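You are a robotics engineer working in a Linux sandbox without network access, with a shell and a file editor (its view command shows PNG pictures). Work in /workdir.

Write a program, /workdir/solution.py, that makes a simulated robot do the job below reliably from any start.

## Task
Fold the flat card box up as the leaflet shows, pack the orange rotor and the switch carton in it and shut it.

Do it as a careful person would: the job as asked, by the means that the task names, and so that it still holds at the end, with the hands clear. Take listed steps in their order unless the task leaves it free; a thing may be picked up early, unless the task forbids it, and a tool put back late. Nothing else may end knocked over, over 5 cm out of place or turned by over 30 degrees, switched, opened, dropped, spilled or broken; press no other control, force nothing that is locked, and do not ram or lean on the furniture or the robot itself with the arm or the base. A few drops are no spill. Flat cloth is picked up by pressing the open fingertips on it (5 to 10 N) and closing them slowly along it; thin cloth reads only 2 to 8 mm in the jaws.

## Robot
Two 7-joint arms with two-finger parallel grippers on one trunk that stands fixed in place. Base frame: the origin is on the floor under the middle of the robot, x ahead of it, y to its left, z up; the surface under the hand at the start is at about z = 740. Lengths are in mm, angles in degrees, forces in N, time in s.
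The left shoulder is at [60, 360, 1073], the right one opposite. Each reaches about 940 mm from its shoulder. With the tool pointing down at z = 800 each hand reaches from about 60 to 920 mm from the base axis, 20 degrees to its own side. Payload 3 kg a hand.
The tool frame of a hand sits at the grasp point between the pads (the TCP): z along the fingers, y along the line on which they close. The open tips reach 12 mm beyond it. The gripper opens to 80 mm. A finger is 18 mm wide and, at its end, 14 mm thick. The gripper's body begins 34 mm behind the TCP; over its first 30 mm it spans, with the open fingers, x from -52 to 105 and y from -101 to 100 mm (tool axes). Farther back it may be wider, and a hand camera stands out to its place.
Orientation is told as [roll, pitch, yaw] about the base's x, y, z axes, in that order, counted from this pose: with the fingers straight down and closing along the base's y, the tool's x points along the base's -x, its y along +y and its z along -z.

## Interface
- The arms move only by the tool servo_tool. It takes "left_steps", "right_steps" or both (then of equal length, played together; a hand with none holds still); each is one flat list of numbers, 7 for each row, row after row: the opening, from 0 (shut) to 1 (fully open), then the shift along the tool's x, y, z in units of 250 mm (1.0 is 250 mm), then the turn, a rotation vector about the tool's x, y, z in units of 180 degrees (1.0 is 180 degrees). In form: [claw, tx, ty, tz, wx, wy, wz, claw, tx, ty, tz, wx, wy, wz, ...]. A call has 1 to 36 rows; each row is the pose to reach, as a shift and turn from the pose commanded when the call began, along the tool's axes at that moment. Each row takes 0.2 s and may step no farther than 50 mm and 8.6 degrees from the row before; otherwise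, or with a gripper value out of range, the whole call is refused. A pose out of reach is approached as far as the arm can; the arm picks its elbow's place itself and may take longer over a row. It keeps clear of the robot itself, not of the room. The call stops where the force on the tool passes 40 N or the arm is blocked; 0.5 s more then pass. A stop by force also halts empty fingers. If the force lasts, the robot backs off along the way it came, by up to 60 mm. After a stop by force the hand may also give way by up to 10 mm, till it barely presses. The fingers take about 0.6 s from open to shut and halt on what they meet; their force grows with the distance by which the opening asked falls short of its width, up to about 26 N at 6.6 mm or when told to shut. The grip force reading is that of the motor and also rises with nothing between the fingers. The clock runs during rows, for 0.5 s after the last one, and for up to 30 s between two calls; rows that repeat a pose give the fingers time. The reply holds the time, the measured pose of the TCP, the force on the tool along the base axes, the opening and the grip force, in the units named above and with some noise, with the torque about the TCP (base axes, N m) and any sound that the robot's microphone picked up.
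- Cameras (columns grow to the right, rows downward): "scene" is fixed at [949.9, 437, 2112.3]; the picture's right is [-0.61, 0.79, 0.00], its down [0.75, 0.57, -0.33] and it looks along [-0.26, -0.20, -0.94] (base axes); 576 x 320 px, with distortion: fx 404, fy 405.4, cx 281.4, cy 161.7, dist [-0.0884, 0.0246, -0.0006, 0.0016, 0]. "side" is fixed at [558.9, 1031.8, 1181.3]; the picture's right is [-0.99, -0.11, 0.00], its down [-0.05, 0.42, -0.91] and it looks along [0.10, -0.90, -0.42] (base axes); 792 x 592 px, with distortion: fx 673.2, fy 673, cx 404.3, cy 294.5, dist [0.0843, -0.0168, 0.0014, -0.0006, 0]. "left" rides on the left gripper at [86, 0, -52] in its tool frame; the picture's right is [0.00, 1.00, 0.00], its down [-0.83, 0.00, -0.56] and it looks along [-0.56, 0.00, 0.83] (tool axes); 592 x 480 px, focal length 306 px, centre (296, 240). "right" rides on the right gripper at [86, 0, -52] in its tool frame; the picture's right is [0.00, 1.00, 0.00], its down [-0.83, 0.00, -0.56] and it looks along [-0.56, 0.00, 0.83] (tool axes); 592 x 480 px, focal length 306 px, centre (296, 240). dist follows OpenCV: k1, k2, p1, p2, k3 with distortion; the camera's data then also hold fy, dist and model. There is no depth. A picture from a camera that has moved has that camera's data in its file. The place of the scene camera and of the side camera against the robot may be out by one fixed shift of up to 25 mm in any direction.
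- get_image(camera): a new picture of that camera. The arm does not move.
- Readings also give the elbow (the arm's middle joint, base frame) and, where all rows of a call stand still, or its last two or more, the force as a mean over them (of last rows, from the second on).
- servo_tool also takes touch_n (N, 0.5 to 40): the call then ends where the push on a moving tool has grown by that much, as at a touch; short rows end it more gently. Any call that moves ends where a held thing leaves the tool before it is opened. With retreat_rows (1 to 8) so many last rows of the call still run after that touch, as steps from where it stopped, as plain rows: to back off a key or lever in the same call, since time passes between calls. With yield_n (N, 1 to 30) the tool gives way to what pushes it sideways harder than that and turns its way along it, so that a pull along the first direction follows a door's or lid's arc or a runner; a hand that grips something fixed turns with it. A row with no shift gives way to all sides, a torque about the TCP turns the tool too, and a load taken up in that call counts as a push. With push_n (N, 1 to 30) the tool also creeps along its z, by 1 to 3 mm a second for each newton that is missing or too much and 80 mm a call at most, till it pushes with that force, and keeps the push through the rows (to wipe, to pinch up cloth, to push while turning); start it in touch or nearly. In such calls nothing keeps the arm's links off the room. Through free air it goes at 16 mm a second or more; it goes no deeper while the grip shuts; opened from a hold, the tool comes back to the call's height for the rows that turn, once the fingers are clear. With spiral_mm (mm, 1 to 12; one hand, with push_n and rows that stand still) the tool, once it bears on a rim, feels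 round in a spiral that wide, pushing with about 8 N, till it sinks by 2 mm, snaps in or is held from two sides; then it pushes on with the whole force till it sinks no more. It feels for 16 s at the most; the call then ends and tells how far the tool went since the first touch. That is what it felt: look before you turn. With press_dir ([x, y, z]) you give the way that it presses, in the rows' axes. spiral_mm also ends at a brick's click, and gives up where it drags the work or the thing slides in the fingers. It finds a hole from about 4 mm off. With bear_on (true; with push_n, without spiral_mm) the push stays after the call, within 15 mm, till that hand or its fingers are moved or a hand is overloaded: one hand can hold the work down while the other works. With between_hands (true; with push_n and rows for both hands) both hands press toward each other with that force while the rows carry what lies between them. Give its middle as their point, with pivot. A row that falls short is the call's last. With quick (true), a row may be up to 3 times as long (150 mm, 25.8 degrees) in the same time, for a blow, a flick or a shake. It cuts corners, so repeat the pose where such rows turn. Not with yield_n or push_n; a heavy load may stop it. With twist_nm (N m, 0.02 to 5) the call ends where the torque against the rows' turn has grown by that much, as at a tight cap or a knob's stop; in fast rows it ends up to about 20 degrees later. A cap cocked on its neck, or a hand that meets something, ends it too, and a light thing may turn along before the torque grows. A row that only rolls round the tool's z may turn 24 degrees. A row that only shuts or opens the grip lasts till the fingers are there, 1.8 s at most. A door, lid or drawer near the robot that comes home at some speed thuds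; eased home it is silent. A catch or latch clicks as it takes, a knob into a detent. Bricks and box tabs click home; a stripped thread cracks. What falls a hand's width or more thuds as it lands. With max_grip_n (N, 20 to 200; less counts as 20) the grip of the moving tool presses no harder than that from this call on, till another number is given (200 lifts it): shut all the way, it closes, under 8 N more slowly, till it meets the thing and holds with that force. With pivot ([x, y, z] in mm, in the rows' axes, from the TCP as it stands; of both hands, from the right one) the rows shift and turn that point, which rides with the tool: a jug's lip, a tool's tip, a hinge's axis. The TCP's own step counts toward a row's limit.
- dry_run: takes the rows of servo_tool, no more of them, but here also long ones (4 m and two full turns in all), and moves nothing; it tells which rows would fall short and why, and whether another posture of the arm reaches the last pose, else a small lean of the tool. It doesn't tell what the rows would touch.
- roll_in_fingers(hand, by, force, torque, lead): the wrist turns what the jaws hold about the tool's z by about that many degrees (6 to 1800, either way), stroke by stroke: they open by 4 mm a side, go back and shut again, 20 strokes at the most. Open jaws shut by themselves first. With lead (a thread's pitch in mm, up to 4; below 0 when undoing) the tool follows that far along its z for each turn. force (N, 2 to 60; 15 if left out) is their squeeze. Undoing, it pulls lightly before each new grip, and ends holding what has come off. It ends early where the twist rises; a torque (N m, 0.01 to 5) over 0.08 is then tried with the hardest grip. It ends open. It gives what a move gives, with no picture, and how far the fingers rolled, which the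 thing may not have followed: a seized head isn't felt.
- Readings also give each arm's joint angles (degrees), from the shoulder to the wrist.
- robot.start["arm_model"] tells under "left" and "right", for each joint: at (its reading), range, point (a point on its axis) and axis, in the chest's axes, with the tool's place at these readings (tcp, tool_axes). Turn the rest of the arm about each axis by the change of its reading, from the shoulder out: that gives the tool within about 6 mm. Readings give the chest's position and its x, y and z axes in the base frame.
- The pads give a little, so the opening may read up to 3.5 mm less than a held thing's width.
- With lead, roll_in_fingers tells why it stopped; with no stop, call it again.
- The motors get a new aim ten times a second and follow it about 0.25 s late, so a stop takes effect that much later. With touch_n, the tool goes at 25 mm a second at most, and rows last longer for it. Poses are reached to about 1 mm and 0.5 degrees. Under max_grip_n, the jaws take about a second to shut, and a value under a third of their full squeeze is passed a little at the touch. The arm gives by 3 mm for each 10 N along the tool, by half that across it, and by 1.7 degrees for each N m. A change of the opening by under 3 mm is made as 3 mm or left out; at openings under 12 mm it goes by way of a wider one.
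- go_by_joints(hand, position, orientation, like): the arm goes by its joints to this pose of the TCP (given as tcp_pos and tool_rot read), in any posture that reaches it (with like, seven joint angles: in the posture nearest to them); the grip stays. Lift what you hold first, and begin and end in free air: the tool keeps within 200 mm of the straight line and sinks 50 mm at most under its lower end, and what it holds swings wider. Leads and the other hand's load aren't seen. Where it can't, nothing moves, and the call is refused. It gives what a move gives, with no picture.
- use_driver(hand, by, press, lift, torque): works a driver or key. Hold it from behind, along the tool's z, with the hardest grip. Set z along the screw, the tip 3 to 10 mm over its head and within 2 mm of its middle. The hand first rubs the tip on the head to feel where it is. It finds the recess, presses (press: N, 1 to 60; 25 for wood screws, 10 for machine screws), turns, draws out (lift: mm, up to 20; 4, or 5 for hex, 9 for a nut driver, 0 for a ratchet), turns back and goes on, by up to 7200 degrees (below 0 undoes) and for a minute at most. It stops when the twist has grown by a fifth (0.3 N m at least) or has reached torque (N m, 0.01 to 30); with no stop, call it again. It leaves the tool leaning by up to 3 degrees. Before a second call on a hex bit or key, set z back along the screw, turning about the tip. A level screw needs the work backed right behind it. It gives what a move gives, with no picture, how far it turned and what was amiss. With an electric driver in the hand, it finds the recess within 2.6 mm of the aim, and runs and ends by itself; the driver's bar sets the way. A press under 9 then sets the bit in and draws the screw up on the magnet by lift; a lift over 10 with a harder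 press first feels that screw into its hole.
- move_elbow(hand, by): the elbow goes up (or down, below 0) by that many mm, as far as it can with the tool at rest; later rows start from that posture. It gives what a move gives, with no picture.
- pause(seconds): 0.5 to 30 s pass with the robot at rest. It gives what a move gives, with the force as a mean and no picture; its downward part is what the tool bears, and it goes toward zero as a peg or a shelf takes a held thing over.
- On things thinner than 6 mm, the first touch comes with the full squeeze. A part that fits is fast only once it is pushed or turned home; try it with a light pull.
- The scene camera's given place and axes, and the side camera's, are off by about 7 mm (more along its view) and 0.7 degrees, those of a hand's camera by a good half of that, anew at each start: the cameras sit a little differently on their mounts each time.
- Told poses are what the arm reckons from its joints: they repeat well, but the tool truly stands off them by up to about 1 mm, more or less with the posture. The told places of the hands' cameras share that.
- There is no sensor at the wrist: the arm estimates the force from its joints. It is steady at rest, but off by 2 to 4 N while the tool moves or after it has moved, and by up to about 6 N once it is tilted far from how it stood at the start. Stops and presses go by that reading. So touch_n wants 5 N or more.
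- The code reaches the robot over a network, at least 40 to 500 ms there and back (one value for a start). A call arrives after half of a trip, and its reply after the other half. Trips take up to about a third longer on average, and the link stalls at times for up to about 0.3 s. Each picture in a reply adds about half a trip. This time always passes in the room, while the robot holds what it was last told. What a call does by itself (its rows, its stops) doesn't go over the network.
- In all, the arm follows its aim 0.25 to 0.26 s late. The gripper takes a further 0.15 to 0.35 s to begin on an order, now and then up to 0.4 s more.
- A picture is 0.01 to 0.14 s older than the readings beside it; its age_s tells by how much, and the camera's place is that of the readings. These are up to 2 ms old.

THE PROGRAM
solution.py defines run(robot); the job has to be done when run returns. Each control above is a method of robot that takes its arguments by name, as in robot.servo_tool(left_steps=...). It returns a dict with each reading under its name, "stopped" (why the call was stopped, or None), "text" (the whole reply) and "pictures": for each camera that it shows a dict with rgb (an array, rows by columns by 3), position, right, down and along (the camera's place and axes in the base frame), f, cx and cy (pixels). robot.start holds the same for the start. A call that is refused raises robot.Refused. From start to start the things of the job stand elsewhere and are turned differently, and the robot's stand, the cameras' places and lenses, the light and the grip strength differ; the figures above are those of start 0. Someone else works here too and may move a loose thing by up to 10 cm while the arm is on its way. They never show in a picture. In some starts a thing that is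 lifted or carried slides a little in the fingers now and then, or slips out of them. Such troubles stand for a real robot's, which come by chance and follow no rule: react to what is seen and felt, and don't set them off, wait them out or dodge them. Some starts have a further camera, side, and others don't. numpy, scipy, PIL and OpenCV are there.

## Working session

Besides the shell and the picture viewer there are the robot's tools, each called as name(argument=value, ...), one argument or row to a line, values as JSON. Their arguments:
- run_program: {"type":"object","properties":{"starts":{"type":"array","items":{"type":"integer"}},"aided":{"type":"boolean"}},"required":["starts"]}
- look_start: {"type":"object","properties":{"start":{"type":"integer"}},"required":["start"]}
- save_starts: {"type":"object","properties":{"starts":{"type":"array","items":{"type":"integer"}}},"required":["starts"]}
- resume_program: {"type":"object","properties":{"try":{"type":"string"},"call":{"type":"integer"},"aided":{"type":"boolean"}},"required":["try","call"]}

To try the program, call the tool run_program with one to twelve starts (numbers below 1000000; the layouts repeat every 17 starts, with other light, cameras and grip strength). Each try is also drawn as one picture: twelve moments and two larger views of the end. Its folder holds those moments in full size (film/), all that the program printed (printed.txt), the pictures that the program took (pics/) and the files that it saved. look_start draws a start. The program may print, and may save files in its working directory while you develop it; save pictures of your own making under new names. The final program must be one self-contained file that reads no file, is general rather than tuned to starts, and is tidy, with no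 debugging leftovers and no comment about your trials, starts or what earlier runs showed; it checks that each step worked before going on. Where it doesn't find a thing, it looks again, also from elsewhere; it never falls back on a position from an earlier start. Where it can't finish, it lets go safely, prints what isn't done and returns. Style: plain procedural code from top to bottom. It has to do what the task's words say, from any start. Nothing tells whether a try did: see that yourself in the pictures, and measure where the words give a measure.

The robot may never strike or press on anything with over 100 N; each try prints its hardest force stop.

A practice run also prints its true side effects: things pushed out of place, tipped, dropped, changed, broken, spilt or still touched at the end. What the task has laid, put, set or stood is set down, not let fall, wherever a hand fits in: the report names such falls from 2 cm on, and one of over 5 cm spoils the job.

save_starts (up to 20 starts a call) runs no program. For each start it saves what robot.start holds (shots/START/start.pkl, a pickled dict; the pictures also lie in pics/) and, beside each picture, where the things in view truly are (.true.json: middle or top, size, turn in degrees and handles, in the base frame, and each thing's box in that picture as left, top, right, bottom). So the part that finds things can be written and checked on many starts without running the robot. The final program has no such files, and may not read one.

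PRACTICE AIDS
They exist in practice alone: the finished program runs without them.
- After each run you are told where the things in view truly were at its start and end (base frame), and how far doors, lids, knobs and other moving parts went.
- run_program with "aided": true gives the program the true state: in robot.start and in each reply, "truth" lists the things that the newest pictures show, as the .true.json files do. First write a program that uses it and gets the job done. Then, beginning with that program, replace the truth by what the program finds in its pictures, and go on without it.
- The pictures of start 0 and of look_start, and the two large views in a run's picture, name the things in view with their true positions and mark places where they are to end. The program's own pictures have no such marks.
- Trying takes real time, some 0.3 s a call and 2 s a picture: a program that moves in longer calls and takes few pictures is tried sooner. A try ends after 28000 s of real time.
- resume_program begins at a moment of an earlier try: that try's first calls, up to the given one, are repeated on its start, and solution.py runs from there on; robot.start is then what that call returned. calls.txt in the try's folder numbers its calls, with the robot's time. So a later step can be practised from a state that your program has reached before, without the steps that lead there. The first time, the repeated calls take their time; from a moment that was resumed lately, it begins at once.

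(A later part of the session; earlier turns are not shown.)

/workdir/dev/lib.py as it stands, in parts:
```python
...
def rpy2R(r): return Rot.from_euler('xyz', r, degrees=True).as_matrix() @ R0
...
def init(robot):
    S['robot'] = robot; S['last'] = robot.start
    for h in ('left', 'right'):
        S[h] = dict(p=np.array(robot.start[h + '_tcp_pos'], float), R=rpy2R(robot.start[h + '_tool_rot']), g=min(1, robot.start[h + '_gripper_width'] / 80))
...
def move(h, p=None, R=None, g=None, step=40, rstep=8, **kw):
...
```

run_program(
  starts=[6],
  aided=true,
)

```text
start 6: the program ran to its end; ended at 21 s after 14 calls; force stops 0; side effects: none; picture: runs/002_start6/film.png
truly, at the start (base frame, mm): flat card box middle [696.0, 204.0, 741.0], turned 1.0 degrees; orange rotor middle [760.0, -114.0, 749.0], turned -116.0 degrees; flat card box inside top [696.0, 206.0, 743.0], turned 1.0 degrees; switch carton middle [602.0, -73.0, 749.0], turned -101.0 degrees; flat card box left back ear middle [577.0, 314.0, 741.0], turned to 0.0 degrees (shut 90.0, open 0.0); flat card box left lid wing middle [585.0, 427.0, 741.0], turned to 0.0 degrees (shut 90.0, open 0.0); flat card box inner wall middle [699.0, 31.0, 741.0], turned to -0.0 degrees (shut 90.0, open 0.0); flat card box left side middle [578.0, 202.0, 741.0], turned to 0.0 degrees (shut 90.0, open 0.0); flat card box wall top middle [699.0, 61.0, 741.0], turned to -0.0 degrees (shut 90.0, open 0.0); flat card box back wall middle [695.0, 317.0, 741.0], turned to -0.0 degrees (shut 90.0, open 0.0); flat card box front wall middle [698.0, 91.0, 741.0], turned to -0.0 degrees (shut 90.0, open 0.0); flat card box lid middle [693.0, 425.0, 741.0], turned to 0.0 degrees (shut 90.0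, open 0.0); flat card box left front ear middle [580.0, 89.0, 741.0], turned to -0.0 degrees (shut 90.0, open 0.0); flat card box right front ear middle [816.0, 93.0, 741.0], turned to -0.0 degrees (shut 90.0, open 0.0); flat card box lid flap middle [691.0, 529.0, 741.0], turned to 0.0 degrees (shut 90.0, open 0.0); flat card box right back ear middle [813.0, 318.0, 741.0], turned to 0.0 degrees (shut 90.0, open 0.0)
truly, at the end (base frame, mm): flat card box middle [696.0, 204.0, 741.0], turned 1.0 degrees; orange rotor middle [760.0, -114.0, 749.0], turned -116.0 degrees; flat card box inside top [696.0, 206.0, 743.0], turned 1.0 degrees; switch carton middle [602.0, -73.0, 749.0], turned -101.0 degrees; flat card box left front ear middle [580.0, 89.0, 741.0], turned to -0.0 degrees (shut 90.0, open 0.0); flat card box left side middle [578.0, 202.0, 741.0], turned to 0.0 degrees (shut 90.0, open 0.0); flat card box front wall middle [698.0, 91.0, 741.0], turned to -0.0 degrees (shut 90.0, open 0.0); flat card box wall top middle [699.0, 61.0, 741.0], turned to -0.0 degrees (shut 90.0, open 0.0); flat card box inner wall middle [699.0, 31.0, 741.0], turned to -0.0 degrees (shut 90.0, open 0.0); flat card box left back ear middle [577.0, 314.0, 741.0], turned to 0.0 degrees (shut 90.0, open 0.0); flat card box back wall middle [695.0, 317.0, 741.0], turned to -0.0 degrees (shut 90.0, open 0.0); flat card box right front ear middle [816.0, 93.0, 741.0], turned to -0.0 degrees (shut 90.0, open 0.0); flat card box right side middle [815.0, 206.0, 741.0], turned to 0.0 degrees (shut 90.0, open 0.0); flat card box left lid wing middle [585.0, 427.0, 741.0], turned to 0.0 degrees (shut 90.0, open 0.0); flat card box right back ear middle [813.0, 318.0, 741.0], turned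 to 0.0 degrees (shut 90.0, open 0.0); flat card box lid middle [693.0, 425.0, 741.0], turned to 0.0 degrees (shut 90.0, open 0.0)
truly, parts that move: flat card box left back ear turns from 90 (shut) to 0 (open) degrees: 0 at the start, 0 to 0 on the way, 0 at the end; flat card box left lid wing turns from 90 (shut) to 0 (open) degrees: 0 at the start, 0 to 0 on the way, 0 at the end; flat card box inner wall turns from 90 (shut) to 0 (open) degrees: -0 at the start, -0 to -0 on the way, -0 at the end; flat card box left side turns from 90 (shut) to 0 (open) degrees: 0 at the start, 0 to 0 on the way, 0 at the end; flat card box wall top turns from 90 (shut) to 0 (open) degrees: -0 at the start, -0 to -0 on the way, -0 at the end; flat card box back wall turns from 90 (shut) to 0 (open) degrees: -0 at the start, -0 to -0 on the way, -0 at the end; flat card box front wall turns from 90 (shut) to 0 (open) degrees: -0 at the start, -0 to -0 on the way, -0 at the end; flat card box lid turns from 90 (shut) to 0 (open) degrees: 0 at the start, 0 to 0 on the way, 0 at the end
, {"name": "flat card box front wall", "centre": [698.0, 91.0, 741.0], "moves": "turns", "axis": [-1.0, -0.02, 0.0], "pivot": [698.0, 117.0, 741.0], "now": -0.0, "shut_open": [90.0, 0.0]}, {"name": "flat card box lid", "centre": [693.0, 425.0, 741.0], "moves": "turns", "axis": [1.0, 0.02, 0.0], "pivot": [694.0, 343.0, 741.0], "now": 0.0, "shut_open": [90.0, 0.0]}, {"name": "flat card box left front ear", "centre": [580.0, 89.0, 741.0], "handles": [[591.0, 67.0, 741.0]], "moves": "turns", "axis": [-1.0, -0.02, 0.0], "pivot": [579.0, 119.0, 741.0], "now": -0.0, "shut_open": [90.0, 0.0]}, {"name": "flat card box right front ear", "centre": [816.0, 93.0, 741.0], "handles": [[812.0, 71.0, 741.0]], "moves":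 "turns", "axis": [-1.0, -0.02, 0.0], "pivot": [817.0, 123.0, 741.0], "now": -0.0, "shut_open": [90.0, 0.0]}, {"name": "flat card box lid flap", "centre": [691.0, 529.0, 741.0], "handles": [[691.0, 543.0, 741.0]], "moves": "turns", "axis": [1.0, 0.02, 0.0], "pivot": [691.0, 506.0, 741.0], "now": 0.0, "shut_open": [90.0, 0.0]}, {"name": "flat card box right back ear", "centre": [813.0, 318.0, 741.0], "handles": [[808.0, 341.0, 741.0]], "moves": "turns", "axis": [1.0, 0.02, 0.0], "pivot": [814.0, 289.0, 741.0], "now": 0.0, "shut_open": [90.0, 0.0]}]
clock: 2.2
left_tcp_pos: [699.9, 170.0, 999.8]
left_tool_rot: [0.0, -24.9, -0.1]
left_wrist_force: [-1.0, -0.6, -0.3]
left_wrist_torque: [0.02, -0.24, -0.2]
left_gripper_width: 80.1
left_finger_force: 0.0
left_joint angles: [10.3, 16.1, 6.5, 116.3, -20.5, 24.9, 33.0]
left_elbow: [222.1, 321.1, 1354.0]
right_tcp_pos: [669.0, -123.4, 1059.3]
right_tool_rot: [0.0, -0.1, 0.0]
right_wrist_force: [0.5, -0.2, -0.8]
right_wrist_torque: [0.02, 0.04, -0.05]
right_gripper_width: 80.1
right_finger_force: 0.0
right_joint angles: [16.9, 19.0, 4.9, 94.8, -1.8, 66.2, 22.3]
right_elbow: [231.1, -300.9, 1345.1]
left joints allow a turn about the tool's z of: [260.0, -140.0]
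chest position: [-0.2, 0.0, 1072.9]
chest axes: [[1.0, -0.0001, 0.0001], [0.0001, 1.0, -0.0001], [-0.0001, 0.0001, 1.0]]
['stopped', 'text', 'clock', 'left_tcp_pos', 'left_tool_rot', 'left_wrist_force', 'left_wrist_torque', 'left_gripper_width', 'left_finger_force', 'left_joint angles', 'left_elbow', 'right_tcp_pos', 'right_tool_rot', 'right_wrist_force', 'right_wrist_torque', 'right_gripper_width', 'right_finger_force', 'right_joint angles', 'right_elbow', "left joints allow a turn about the tool's z of", 'chest position', 'chest axes', 'truth', 'pictures']
taken
```

```bash
cd /workdir; ls -R runs/002_start6; cat runs/002_start6/calls.txt | cut -c1-200; head -c 6000 runs/002_start6/printed.txt
```

```text
runs/002_start6:
calls.txt
film
film.png
pics
printed.txt
solution.py

runs/002_start6/film:
00_0s.png
01_0s.png
02_8s.png
03_8s.png
04_8s.png
05_14s.png
06_14s.png
07_20s.png
08_20s.png
09_20s.png
10_21s.png
11_21s.png

runs/002_start6/pics:
000_left.json
000_left.png
000_right.json
000_right.png
000_scene.json
000_scene.png
000_side.json
000_side.png
002_left.json
002_left.png
004_left.json
004_left.png
007_left.json
007_left.png
009_left.json
009_left.png
012_left.json
012_left.png
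014_left.json
014_left.png
017_left.json
017_left.png
1 2.2 s servo_tool
2 2.6 s get_image
3 4.3 s servo_tool
4 4.6 s get_image
5 7.5 s servo_tool
6 7.9 s get_image
7 10.6 s servo_tool
8 11.0 s get_image
9 13.6 s servo_tool
10 14.0 s get_image
11 16.1 s servo_tool
12 16.4 s get_image
13 19.9 s servo_tool
14 20.3 s get_image
[{"name": "flat card box", "centre": [696.0, 204.0, 741.0], "size": [183.0, 173.0, 3.0], "yaw": 1.0, "tilt": 0, "foot_top_z": [740.0, 743.0]}, {"name": "orange rotor", "centre": [760.0, -114.0, 749.0], "size": [101.0, 101.0, 19.0], "yaw": -116.0, "tilt": 0, "foot_top_z": [740.0, 759.0]}, {"name": "flat card box inside", "top": [696.0, 206.0, 743.0], "size": [156.0, 136.0], "yaw": 1.0}, {"name": "switch carton", "centre": [602.0, -73.0, 749.0], "size": [85.0, 45.0, 18.0], "yaw": -101.0, "tilt": 0, "foot_top_z": [740.0, 758.0]}, {"name": "flat card box left back ear", "centre": [577.0, 314.0, 741.0], "handles": [[587.0, 337.0, 741.0]], "moves": "turns", "axis": [1.0, 0.02, 0.0], "pivot": [576.0, 285.0, 741.0], "now": 0.0, "shut_open": [90.0, 0.0]}, {"name": "flat card box left lid wing", "centre": [585.0, 427.0, 741.0], "handles": [[568.0, 439.0, 741.0]], "moves": "turns", "axis": [-0.02, 1.0, 0.0], "pivot": [606.0, 424.0, 741.0], "now": 0.0, "shut_open": [90.0, 0.0]}, {"name": "flat card box inner wall", "centre": [699.0, 31.0, 741.0], "handles": [[700.0, 13.0, 741.0]], "moves": "turns", "axis": [-1.0, -0.02, 0.0], "pivot": [699.0, 57.0, 741.0], "now": -0.0, "shut_open": [90.0, 0.0]}, {"name": "flat card box left side", "centre": [578.0, 202.0, 741.0], "moves": "turns", "axis": [-0.02, 1.0, 0.0], "pivot": [605.0, 202.0, 741.0], "now": 0.0, "shut_open": [90.0, 0.0]}, {"name": "flat card box wall top", "centre": [699.0, 61.0, 741.0], "moves": "turns", "axis":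 [-1.0, -0.02, 0.0], "pivot": [699.0, 64.0, 741.0], "now": -0.0, "shut_open": [90.0, 0.0]}, {"name": "flat card box back wall", "centre": [695.0, 317.0, 741.0], "moves": "turns", "axis": [1.0, 0.02, 0.0], "pivot": [695.0, 290.0, 741.0], "now": -0.0, "shut_open": [90.0, 0.0]}, {"name": "flat card box front wall", "centre": [698.0, 91.0, 741.0], "moves": "turns", "axis": [-1.0, -0.02, 0.0], "pivot": [698.0, 117.0, 741.0], "now": -0.0, "shut_open": [90.0, 0.0]}, {"name": "flat card box lid", "centre": [693.0, 425.0, 741.0], "moves": "turns", "axis": [1.0, 0.02, 0.0], "pivot": [694.0, 343.0, 741.0], "now": 0.0, "shut_open": [90.0, 0.0]}, {"name": "flat card box left front ear", "centre": [580.0, 89.0, 741.0], "handles": [[591.0, 67.0, 741.0]], "moves": "turns", "axis": [-1.0, -0.02, 0.0], "pivot": [579.0, 119.0, 741.0], "now": -0.0, "shut_open": [90.0, 0.0]}, {"name": "flat card box right front ear", "centre": [816.0, 93.0, 741.0], "handles": [[812.0, 71.0, 741.0]], "moves": "turns", "axis": [-1.0, -0.02, 0.0], "pivot": [817.0, 123.0, 741.0], "now": -0.0, "shut_open": [90.0, 0.0]}, {"name": "flat card box lid flap", "centre": [691.0, 529.0, 741.0], "handles": [[691.0, 543.0, 741.0]], "moves": "turns", "axis": [1.0, 0.02, 0.0], "pivot": [691.0, 506.0, 741.0], "now": 0.0, "shut_open": [90.0, 0.0]}, {"name": "flat card box right back ear", "centre": [813.0, 318.0, 741.0], "handles": [[808.0, 341.0, 741.0]], "moves": "turns", "axis": [1.0, 0.02, 0.0], "pivot": [814.0, 289.0, 741.0], "now": 0.0, "shut_open": [90.0, 0.0]}]
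clock: 2.2
left_tcp_pos: [699.9, 170.0, 999.8]
left_tool_rot: [0.0, -24.9, -0.1]
left_wrist_force: [-1.0, -0.6, -0.3]
left_wrist_torque: [0.02, -0.24, -0.2]
left_gripper_width: 80.1
left_finger_force: 0.0
left_joint angles: [10.3, 16.1, 6.5, 116.3, -20.5, 24.9, 33.0]
left_elbow: [222.1, 321.1, 1354.0]
right_tcp_pos: [669.0, -123.4, 1059.3]
right_tool_rot: [0.0, -0.1, 0.0]
right_wrist_force: [0.5, -0.2, -0.8]
right_wrist_torque: [0.02, 0.04, -0.05]
right_gripper_width: 80.1
right_finger_force: 0.0
right_joint angles: [16.9, 19.0, 4.9, 94.8, -1.8, 66.2, 22.3]
right_elbow: [231.1, -300.9, 1345.1]
left joints allow a turn about the tool's z of: [260.0, -140.0]
chest position: [-0.2, 0.0, 1072.9]
chest axes: [[1.0, -0.0001, 0.0001], [0.0001, 1.0, -0.0001], [-0.0001, 0.0001, 1.0]]
['stopped', 'text', 'clock', 'left_tcp_pos', 'left_tool_rot', 'left_wrist_force', 'left_wrist_torque', 'left_gripper_width', 'left_finger_force', 'left_joint angles', 'left_elbow', 'right_tcp_pos', 'right_tool_rot', 'right_wrist_force', 'right_wrist_torque', 'right_gripper_width', 'right_finger_force', 'right_joint angles', 'right_elbow', "left joints allow a turn about the tool's z of", 'chest position', 'chest axes', 'truth', 'pictures']
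taken
```

View /workdir/runs/002_start6/film.png

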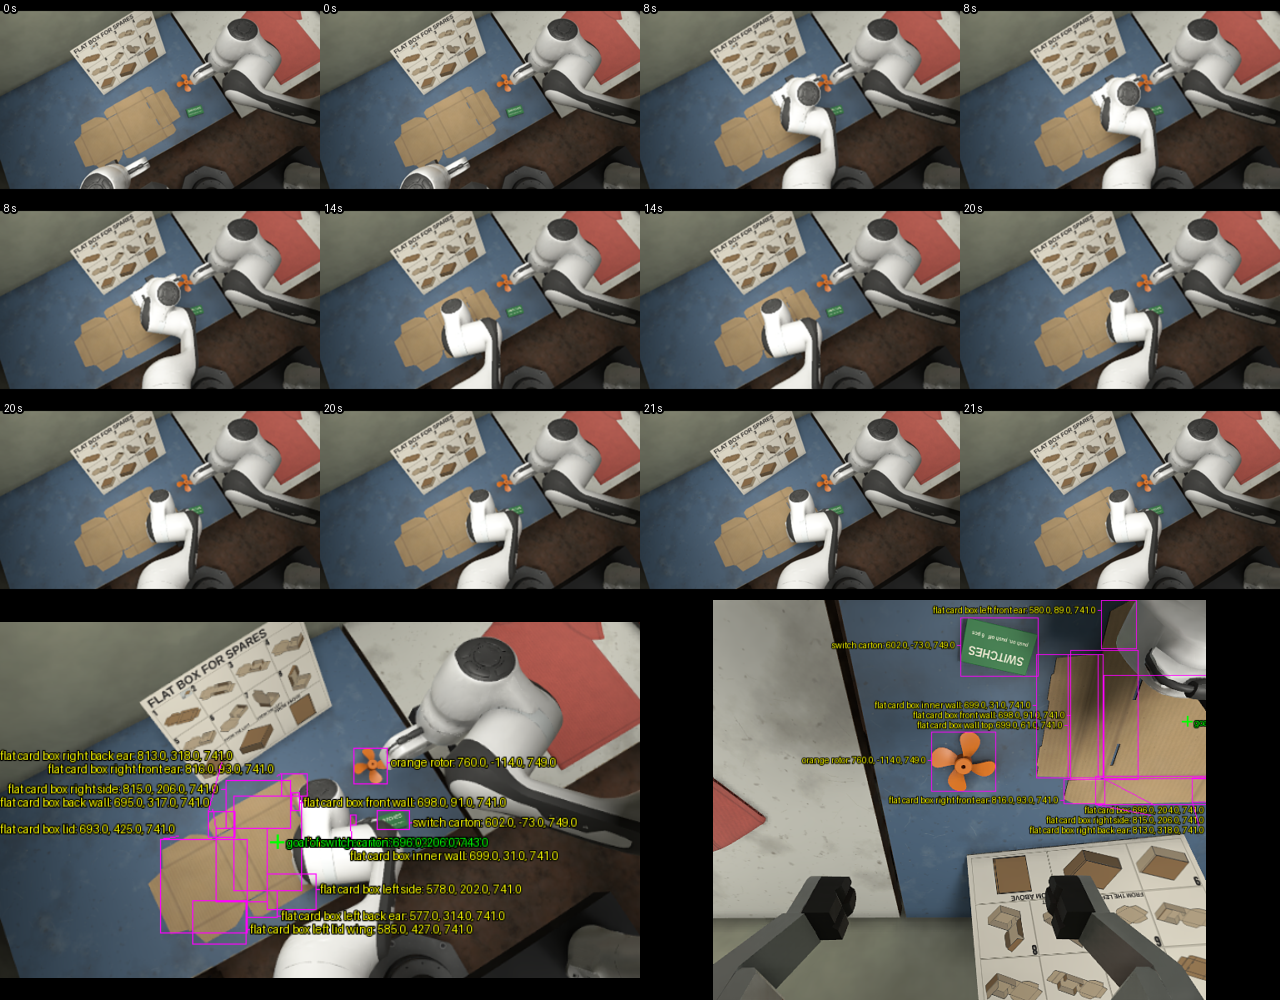

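```bash
cd /workdir; cat > dev/mont.py <<'E'
import sys
from PIL import Image, ImageDraw
import os
args=sys.argv[1:]
rot=False; cols=3; sc=1.0
while args[0].startswith('-'):
    a=args.pop(0)
    if a=='-r': rot=True
    elif a=='-c': cols=int(args.pop(0))
    elif a=='-s': sc=float(args.pop(0))
ims=[Image.open(a).convert('RGB') for a in args]
if rot: ims=[i.rotate(180) for i in ims]
ims=[i.resize((int(i.width*sc),int(i.height*sc)),Image.LANCZOS) for i in ims]
W=max(i.width for i in ims);H=max(i.height for i in ims)
cols=min(cols,len(ims))
m=Image.new('RGB',(W*cols,H*((len(ims)+cols-1)//cols)))
for j,i in enumerate(ims):
    ImageDraw.Draw(i).text((3,3),os.path.basename(args[j]),fill=(255,255,0))
    m.paste(i,((j%cols)*W,(j//cols)*H))
m.save('/workdir/dev/m.png')
E
cd runs/002_start6/pics; python3 ../../../dev/mont.py -r -c 2 -s 1.5 002_left.png 004_left.png 007_left.png 009_left.png
```

```text
(no output)
```

View /workdir/dev/m.png

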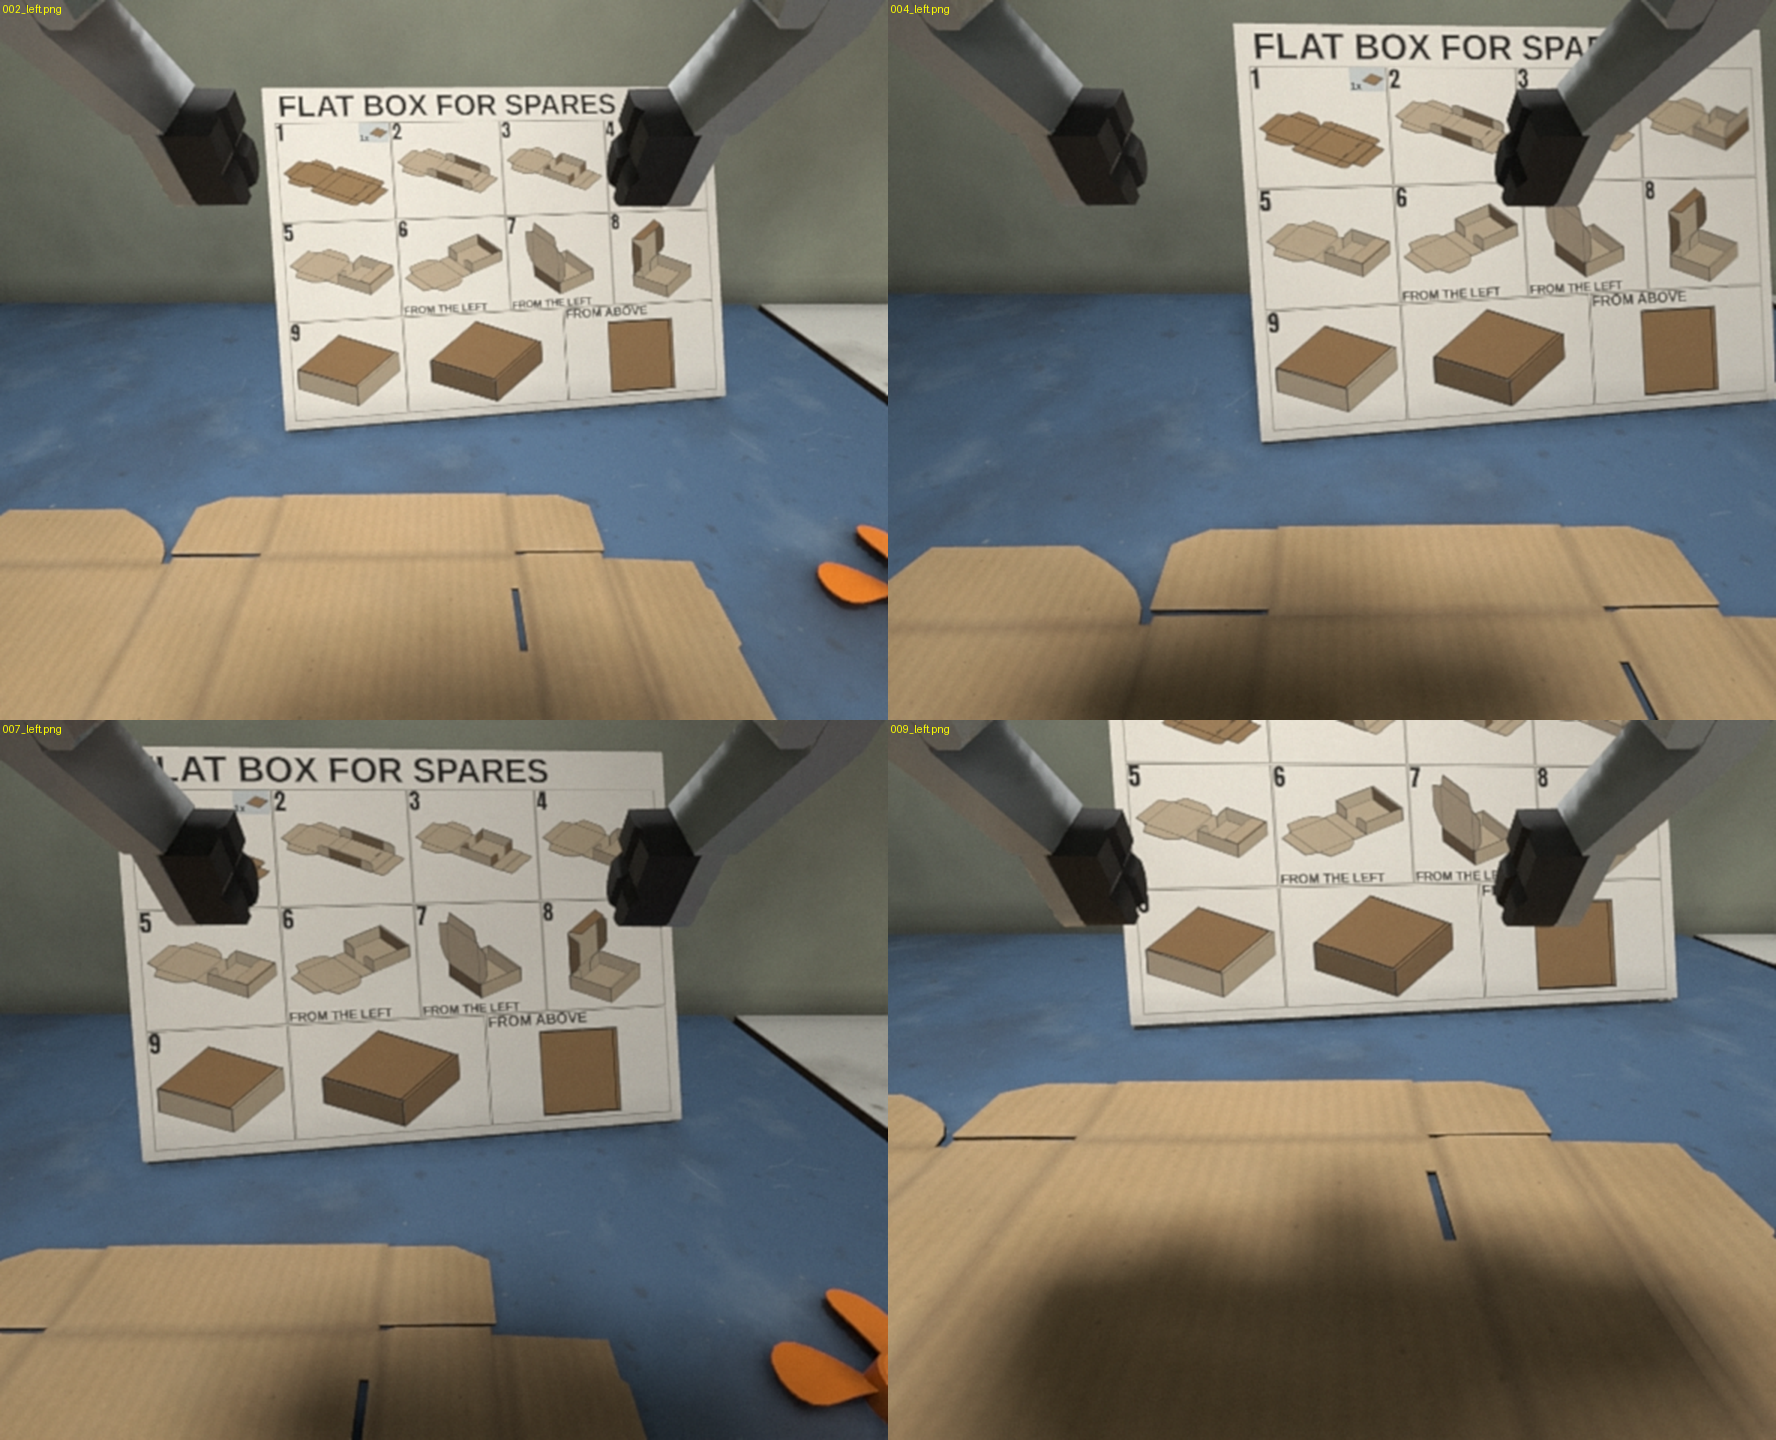

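```bash
cd /workdir/runs/002_start6/pics; python3 ../../../dev/mont.py -r -c 2 -s 1.5 012_left.png 014_left.png 017_left.png 000_side.png
```

```text
(no output)
```

View /workdir/dev/m.png

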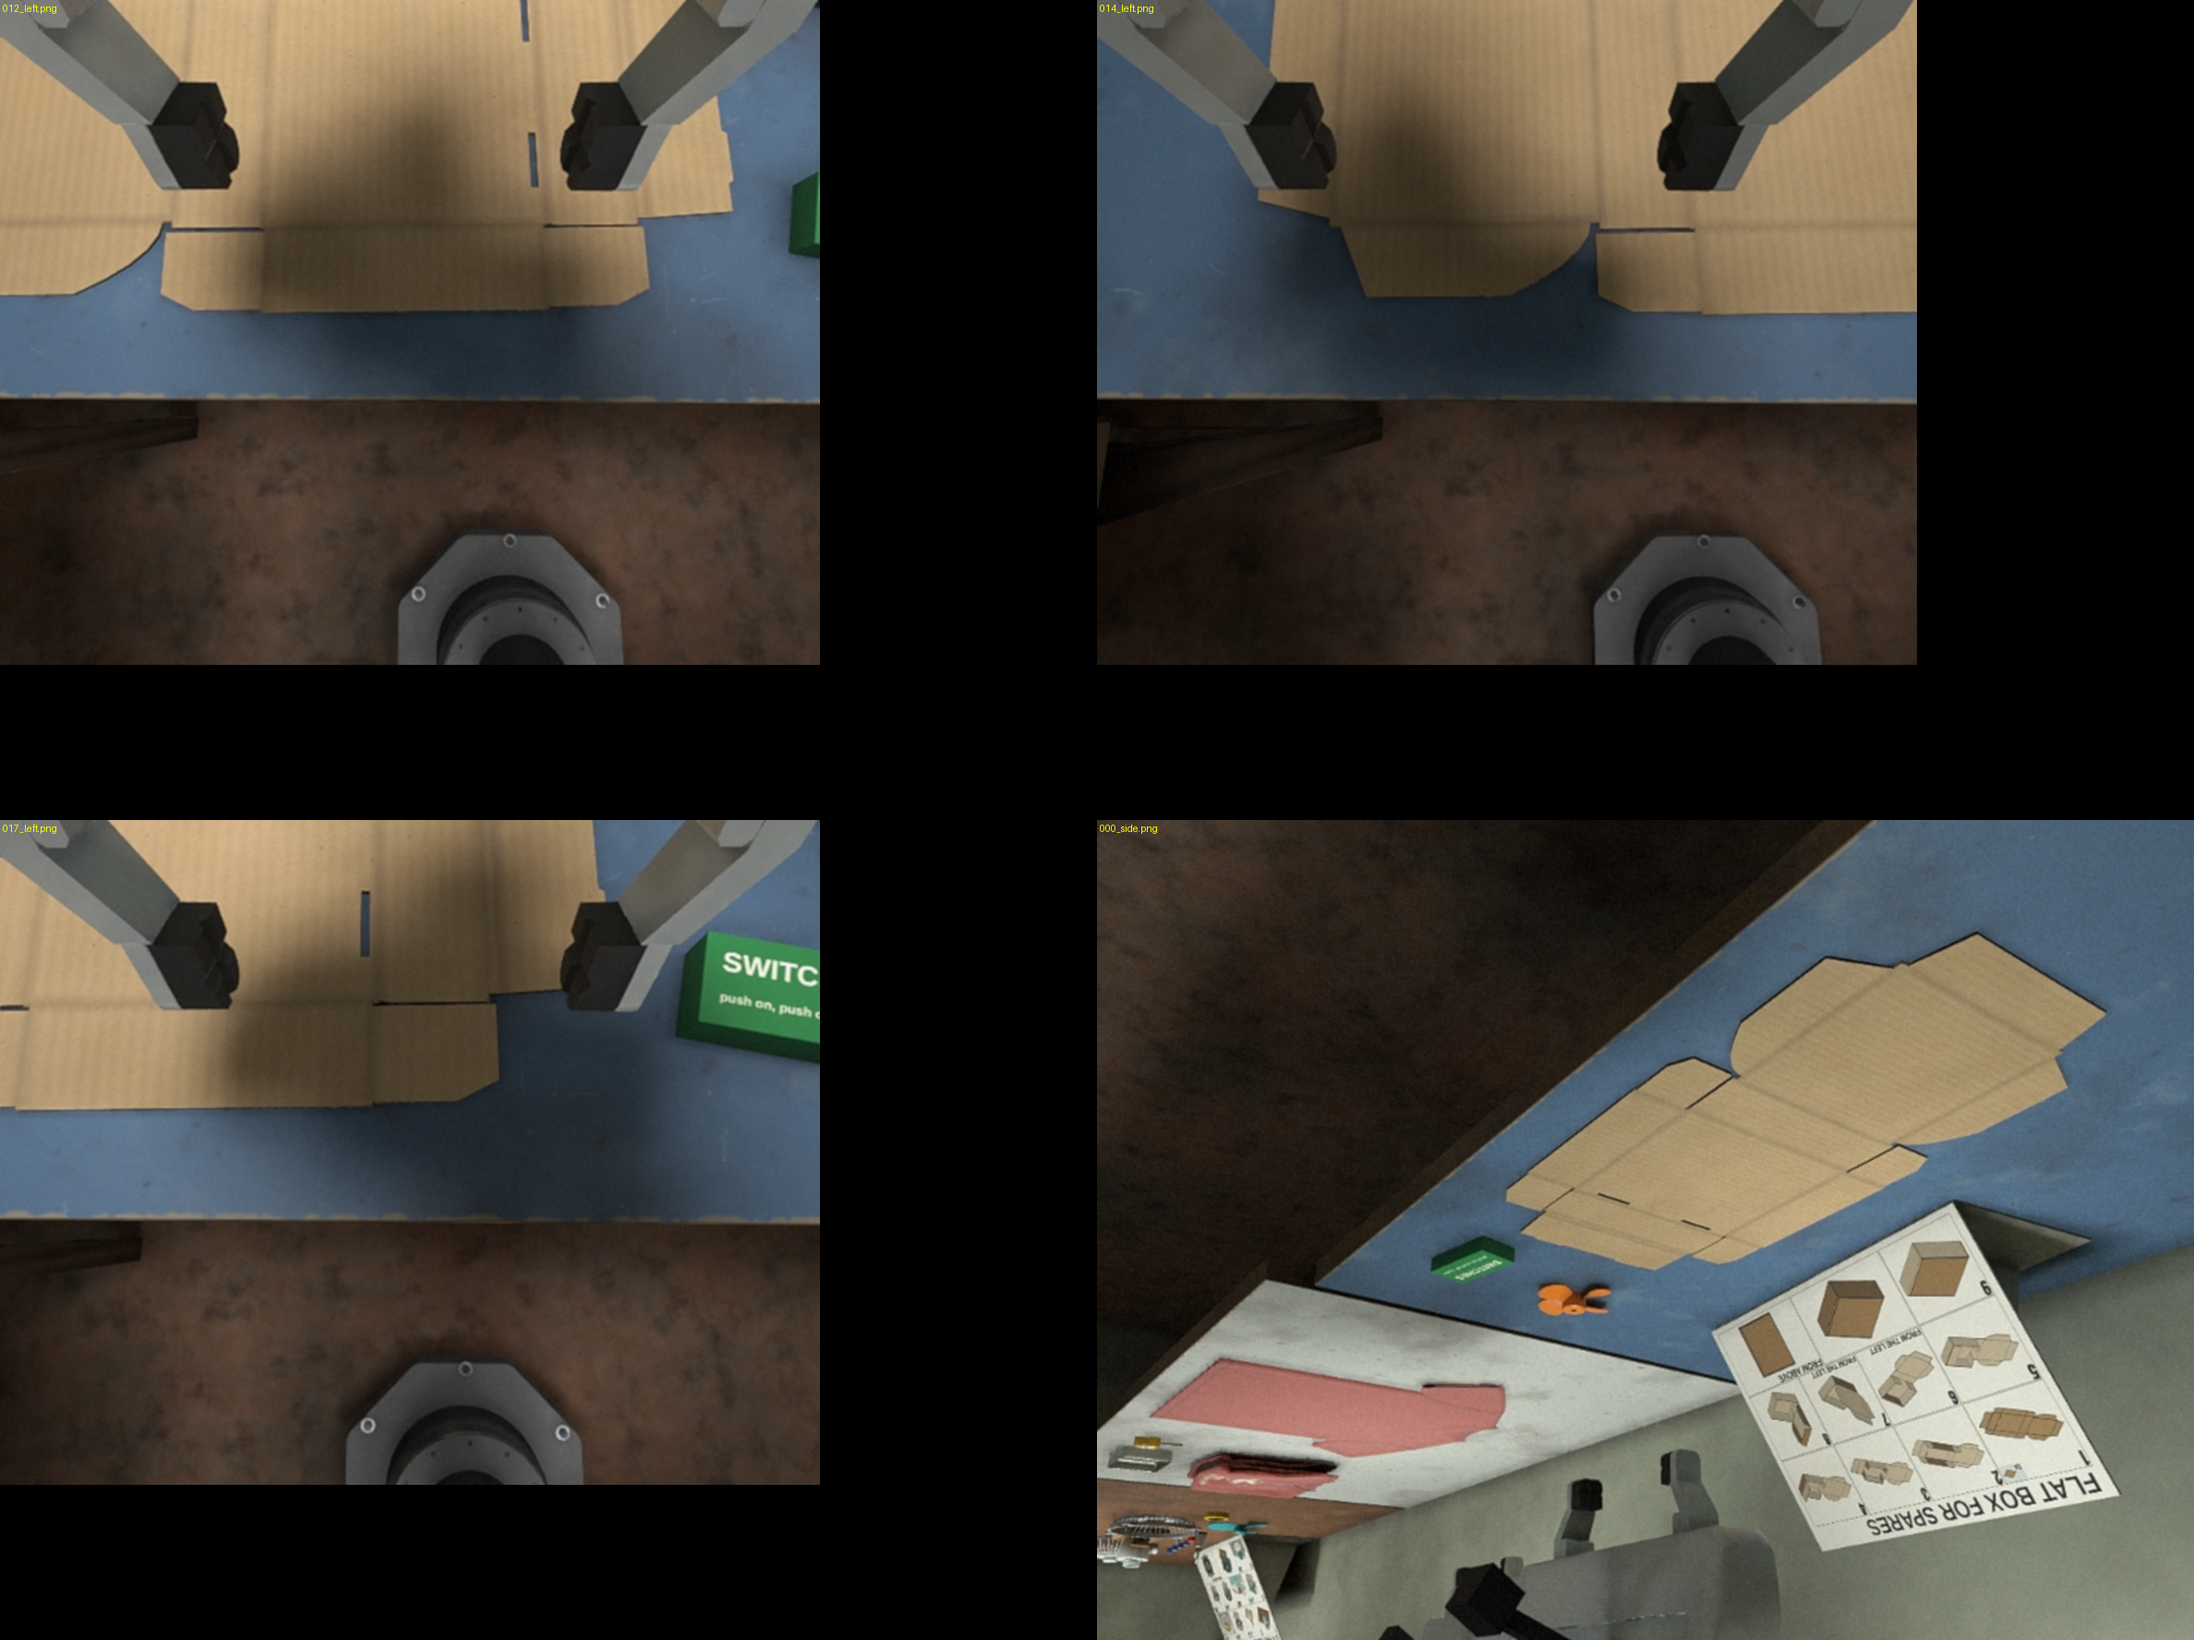

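```bash
cd /workdir; pip list 2>/dev/null | head -40; cat > dev/ortho.py <<'E'
import json,numpy as np,cv2,glob
def load(fn):
    c=json.load(open(fn+'.json')); c['rgb']=cv2.imread(fn+'.png')[:,:,::-1].copy(); return c
def project(c,P):
    P=np.asarray(P,float)-np.array(c['position'])
    x=P@np.array(c['right']);y=P@np.array(c['down']);z=P@np.array(c['along'])
    x=x/z;y=y/z
    if 'dist' in c:
        k1,k2,p1,p2,k3=c['dist'];r2=x*x+y*y;s=1+k1*r2+k2*r2*r2+k3*r2**3
        x,y=x*s+2*p1*x*y+p2*(r2+2*x*x),y*s+p1*(r2+2*y*y)+2*p2*x*y
    return np.stack([c['cx']+c['f']*x,c['cy']+c.get('fy',c['f'])*y],-1),z
def ortho(c,cen,yaw,ur=(-170,170),vr=(-220,370),z=743,s=2.5):
    v=np.arange(vr[1],vr[0],-1/s);u=np.arange(ur[1],ur[0],-1/s)
    V,U=np.meshgrid(v,u);a=np.radians(yaw)
    P=np.stack([cen[0]+U*np.cos(a)-V*np.sin(a),cen[1]+U*np.sin(a)+V*np.cos(a),0*U+z],-1)
    q,d=project(c,P)
    return cv2.remap(c['rgb'],q[...,0].astype('f4')-0.5,q[...,1].astype('f4')-0.5,cv2.INTER_CUBIC)
if __name__=='__main__':
    for s in range(17):
        T={}
        for c in ['scene','side','left','right']:
            for t in json.load(open(f'shots/{s}/pics/000_{c}.true.json'))['things']: T[t['name']]=t
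        if s==0: acc={}
        b=T['flat card box']
        # yaw from pivots
        yaw=b['yaw']
        if 'flat card box lid' in T and 'flat card box inner wall' in T:
            d=np.array(T['flat card box lid']['centre'])-T['flat card box inner wall']['centre']; yaw=np.degrees(np.arctan2(-d[0],d[1]))
        a=np.radians(yaw);M=np.array([[np.cos(a),np.sin(a),0],[-np.sin(a),np.cos(a),0],[0,0,1]])
        for n,t in T.items():
            if 'pivot' in t:
                acc.setdefault(n,[]).append(np.r_[M@(np.array(t['pivot'])-b['centre']),M@(np.array(t['centre'])-b['centre']), M@(np.array(t.get('handles',[t['centre']])[0])-b['centre'])])
    for n,v in acc.items(): print(n,len(v),np.round(np.mean(v,0),1), np.round(np.std(v,0).max(),1))
    c=load('shots/1/pics/000_left')
    im=ortho(c,(599,76),0).copy()
    for v in range(-200,371,50):
        x=int((370-v)*2.5);cv2.line(im,(x,0),(x,12),(255,255,255));cv2.putText(im,str(v),(x,25),0,.4,(255,255,255))
    for u in range(-150,151,50):
        y=int((170-u)*2.5);cv2.line(im,(0,y),(12,y),(255,255,255));cv2.putText(im,str(u),(14,y),0,.4,(255,255,255))
    cv2.imwrite('dev/m.png',im[:,:,::-1])
E
python3 dev/ortho.py
```

```text
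flat card box left back ear 17 [-118.6   83.2    0.  -117.7  112.7    0.  -107.2  135.2    0. ] 0.6
flat card box back wall 17 [  0.   86.5   0.    0.2 113.2   0.    0.2 113.2   0. ] 0.5
flat card box left side 17 [-9.130e+01 -1.000e-01  0.000e+00 -1.182e+02 -0.000e+00  0.000e+00
 -1.182e+02 -0.000e+00  0.000e+00] 0.6
flat card box left lid wing 15 [ -86.7  221.4    0.  -107.3  224.7    0.  -123.8  237.1    0. ] 0.9
flat card box lid 17 [3.000e-01 1.395e+02 0.000e+00 2.000e-01 2.213e+02 0.000e+00 2.000e-01
 2.213e+02 0.000e+00] 0.8
flat card box left front ear 16 [-118.6  -83.1    0.  -117.9 -112.5    0.  -107.4 -135.2    0. ] 0.6
flat card box right back ear 16 [119.   83.    0.  118.3 112.4   0.  114.  135.2   0. ] 0.6
flat card box front wall 17 [   0.2  -86.7    0.     0.  -113.3    0.     0.  -113.3    0. ] 0.5
flat card box right side 11 [ 9.170e+01 -2.000e-01  0.000e+00  1.182e+02 -1.000e-01  0.000e+00
  1.182e+02 -1.000e-01  0.000e+00] 0.5
flat card box inner wall 11 [   0.2 -146.5    0.     0.  -172.7    0.     0.  -190.7    0. ] 0.6
flat card box wall top 15 [   0.2 -139.6    0.     0.2 -143.1    0.     0.2 -143.1    0. ] 0.6
flat card box right lid wing 12 [ 87.3 221.3   0.  107.9 224.6   0.  124.4 237.    0. ] 0.9
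flat card box right front ear 9 [ 118.9  -83.2    0.   118.1 -112.8    0.   113.8 -135.2    0. ] 0.6
flat card box lid flap 6 [  0.7 302.4   0.    1.  324.7   0.    0.9 339.4   0. ] 0.9
```

View /workdir/dev/m.png

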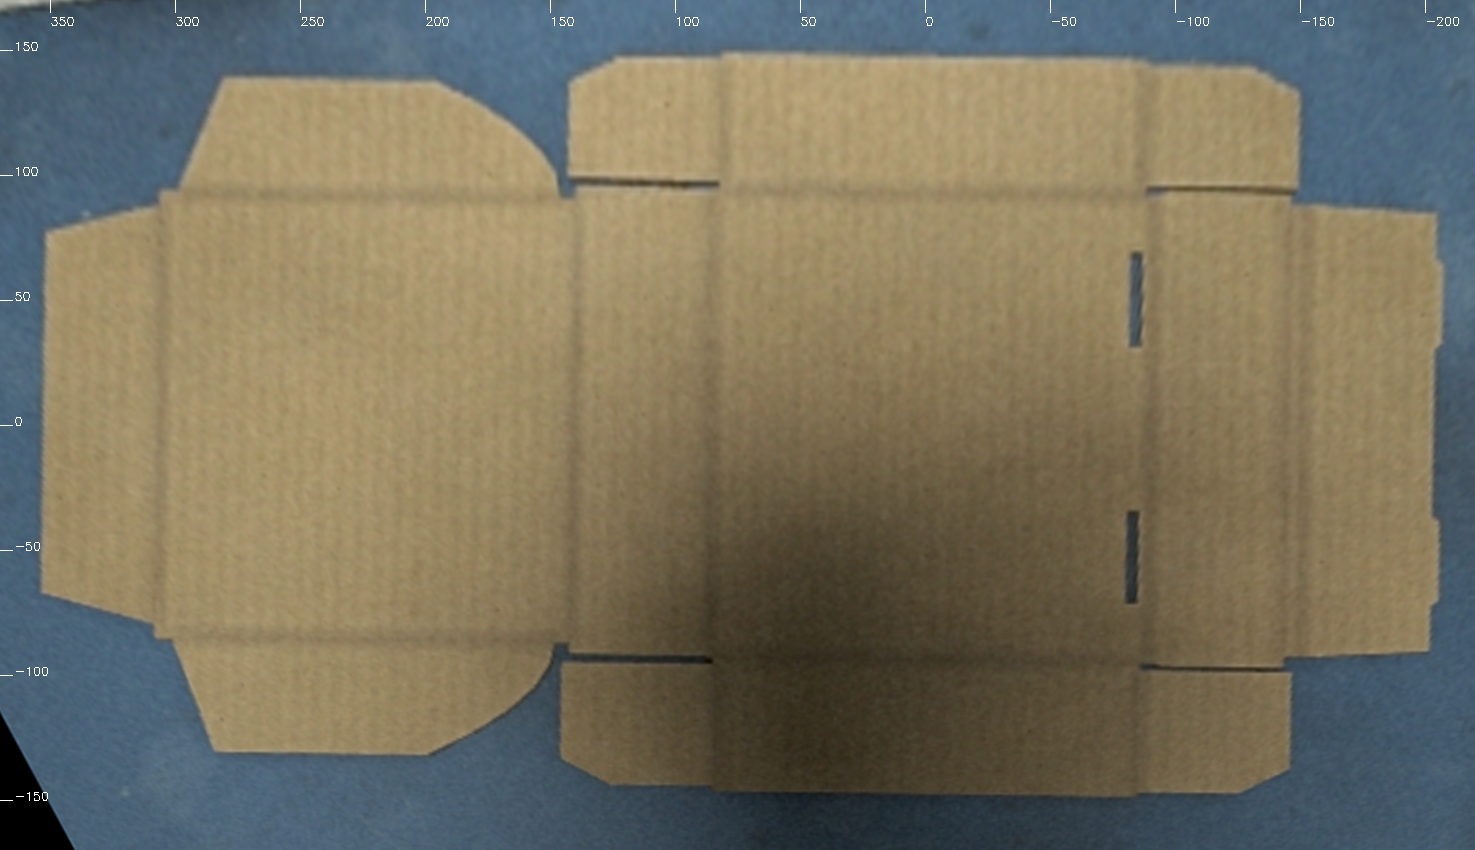

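```bash
cd /workdir; cat dev/lib.py > solution.py; cat >> solution.py <<'E'
def run(robot):
    init(robot)
    r=move('left',[575,700,1100]); 
    r=move('left',[575,880,1130],rpy2R([0,0,0]),g=0); print(r['text']); robot.get_image(camera='side')
    r=move('left',[575,880,1130],rpy2R([0,0,90]),g=0); print(r['text']); robot.get_image(camera='side')
    r=move('left',[575,880,1130],rpy2R([0,0,90]),g=0.4); robot.pause(seconds=1); robot.get_image(camera='side')
    r=move('left',[575,500,900],rpy2R([0,0,90]),g=0); robot.get_image(camera='side')
    r=move('left',[575,500,900],rpy2R([0,0,0]),g=0); robot.get_image(camera='side')
    robot.get_image(camera='left')
E
```

```text
(no output)
```

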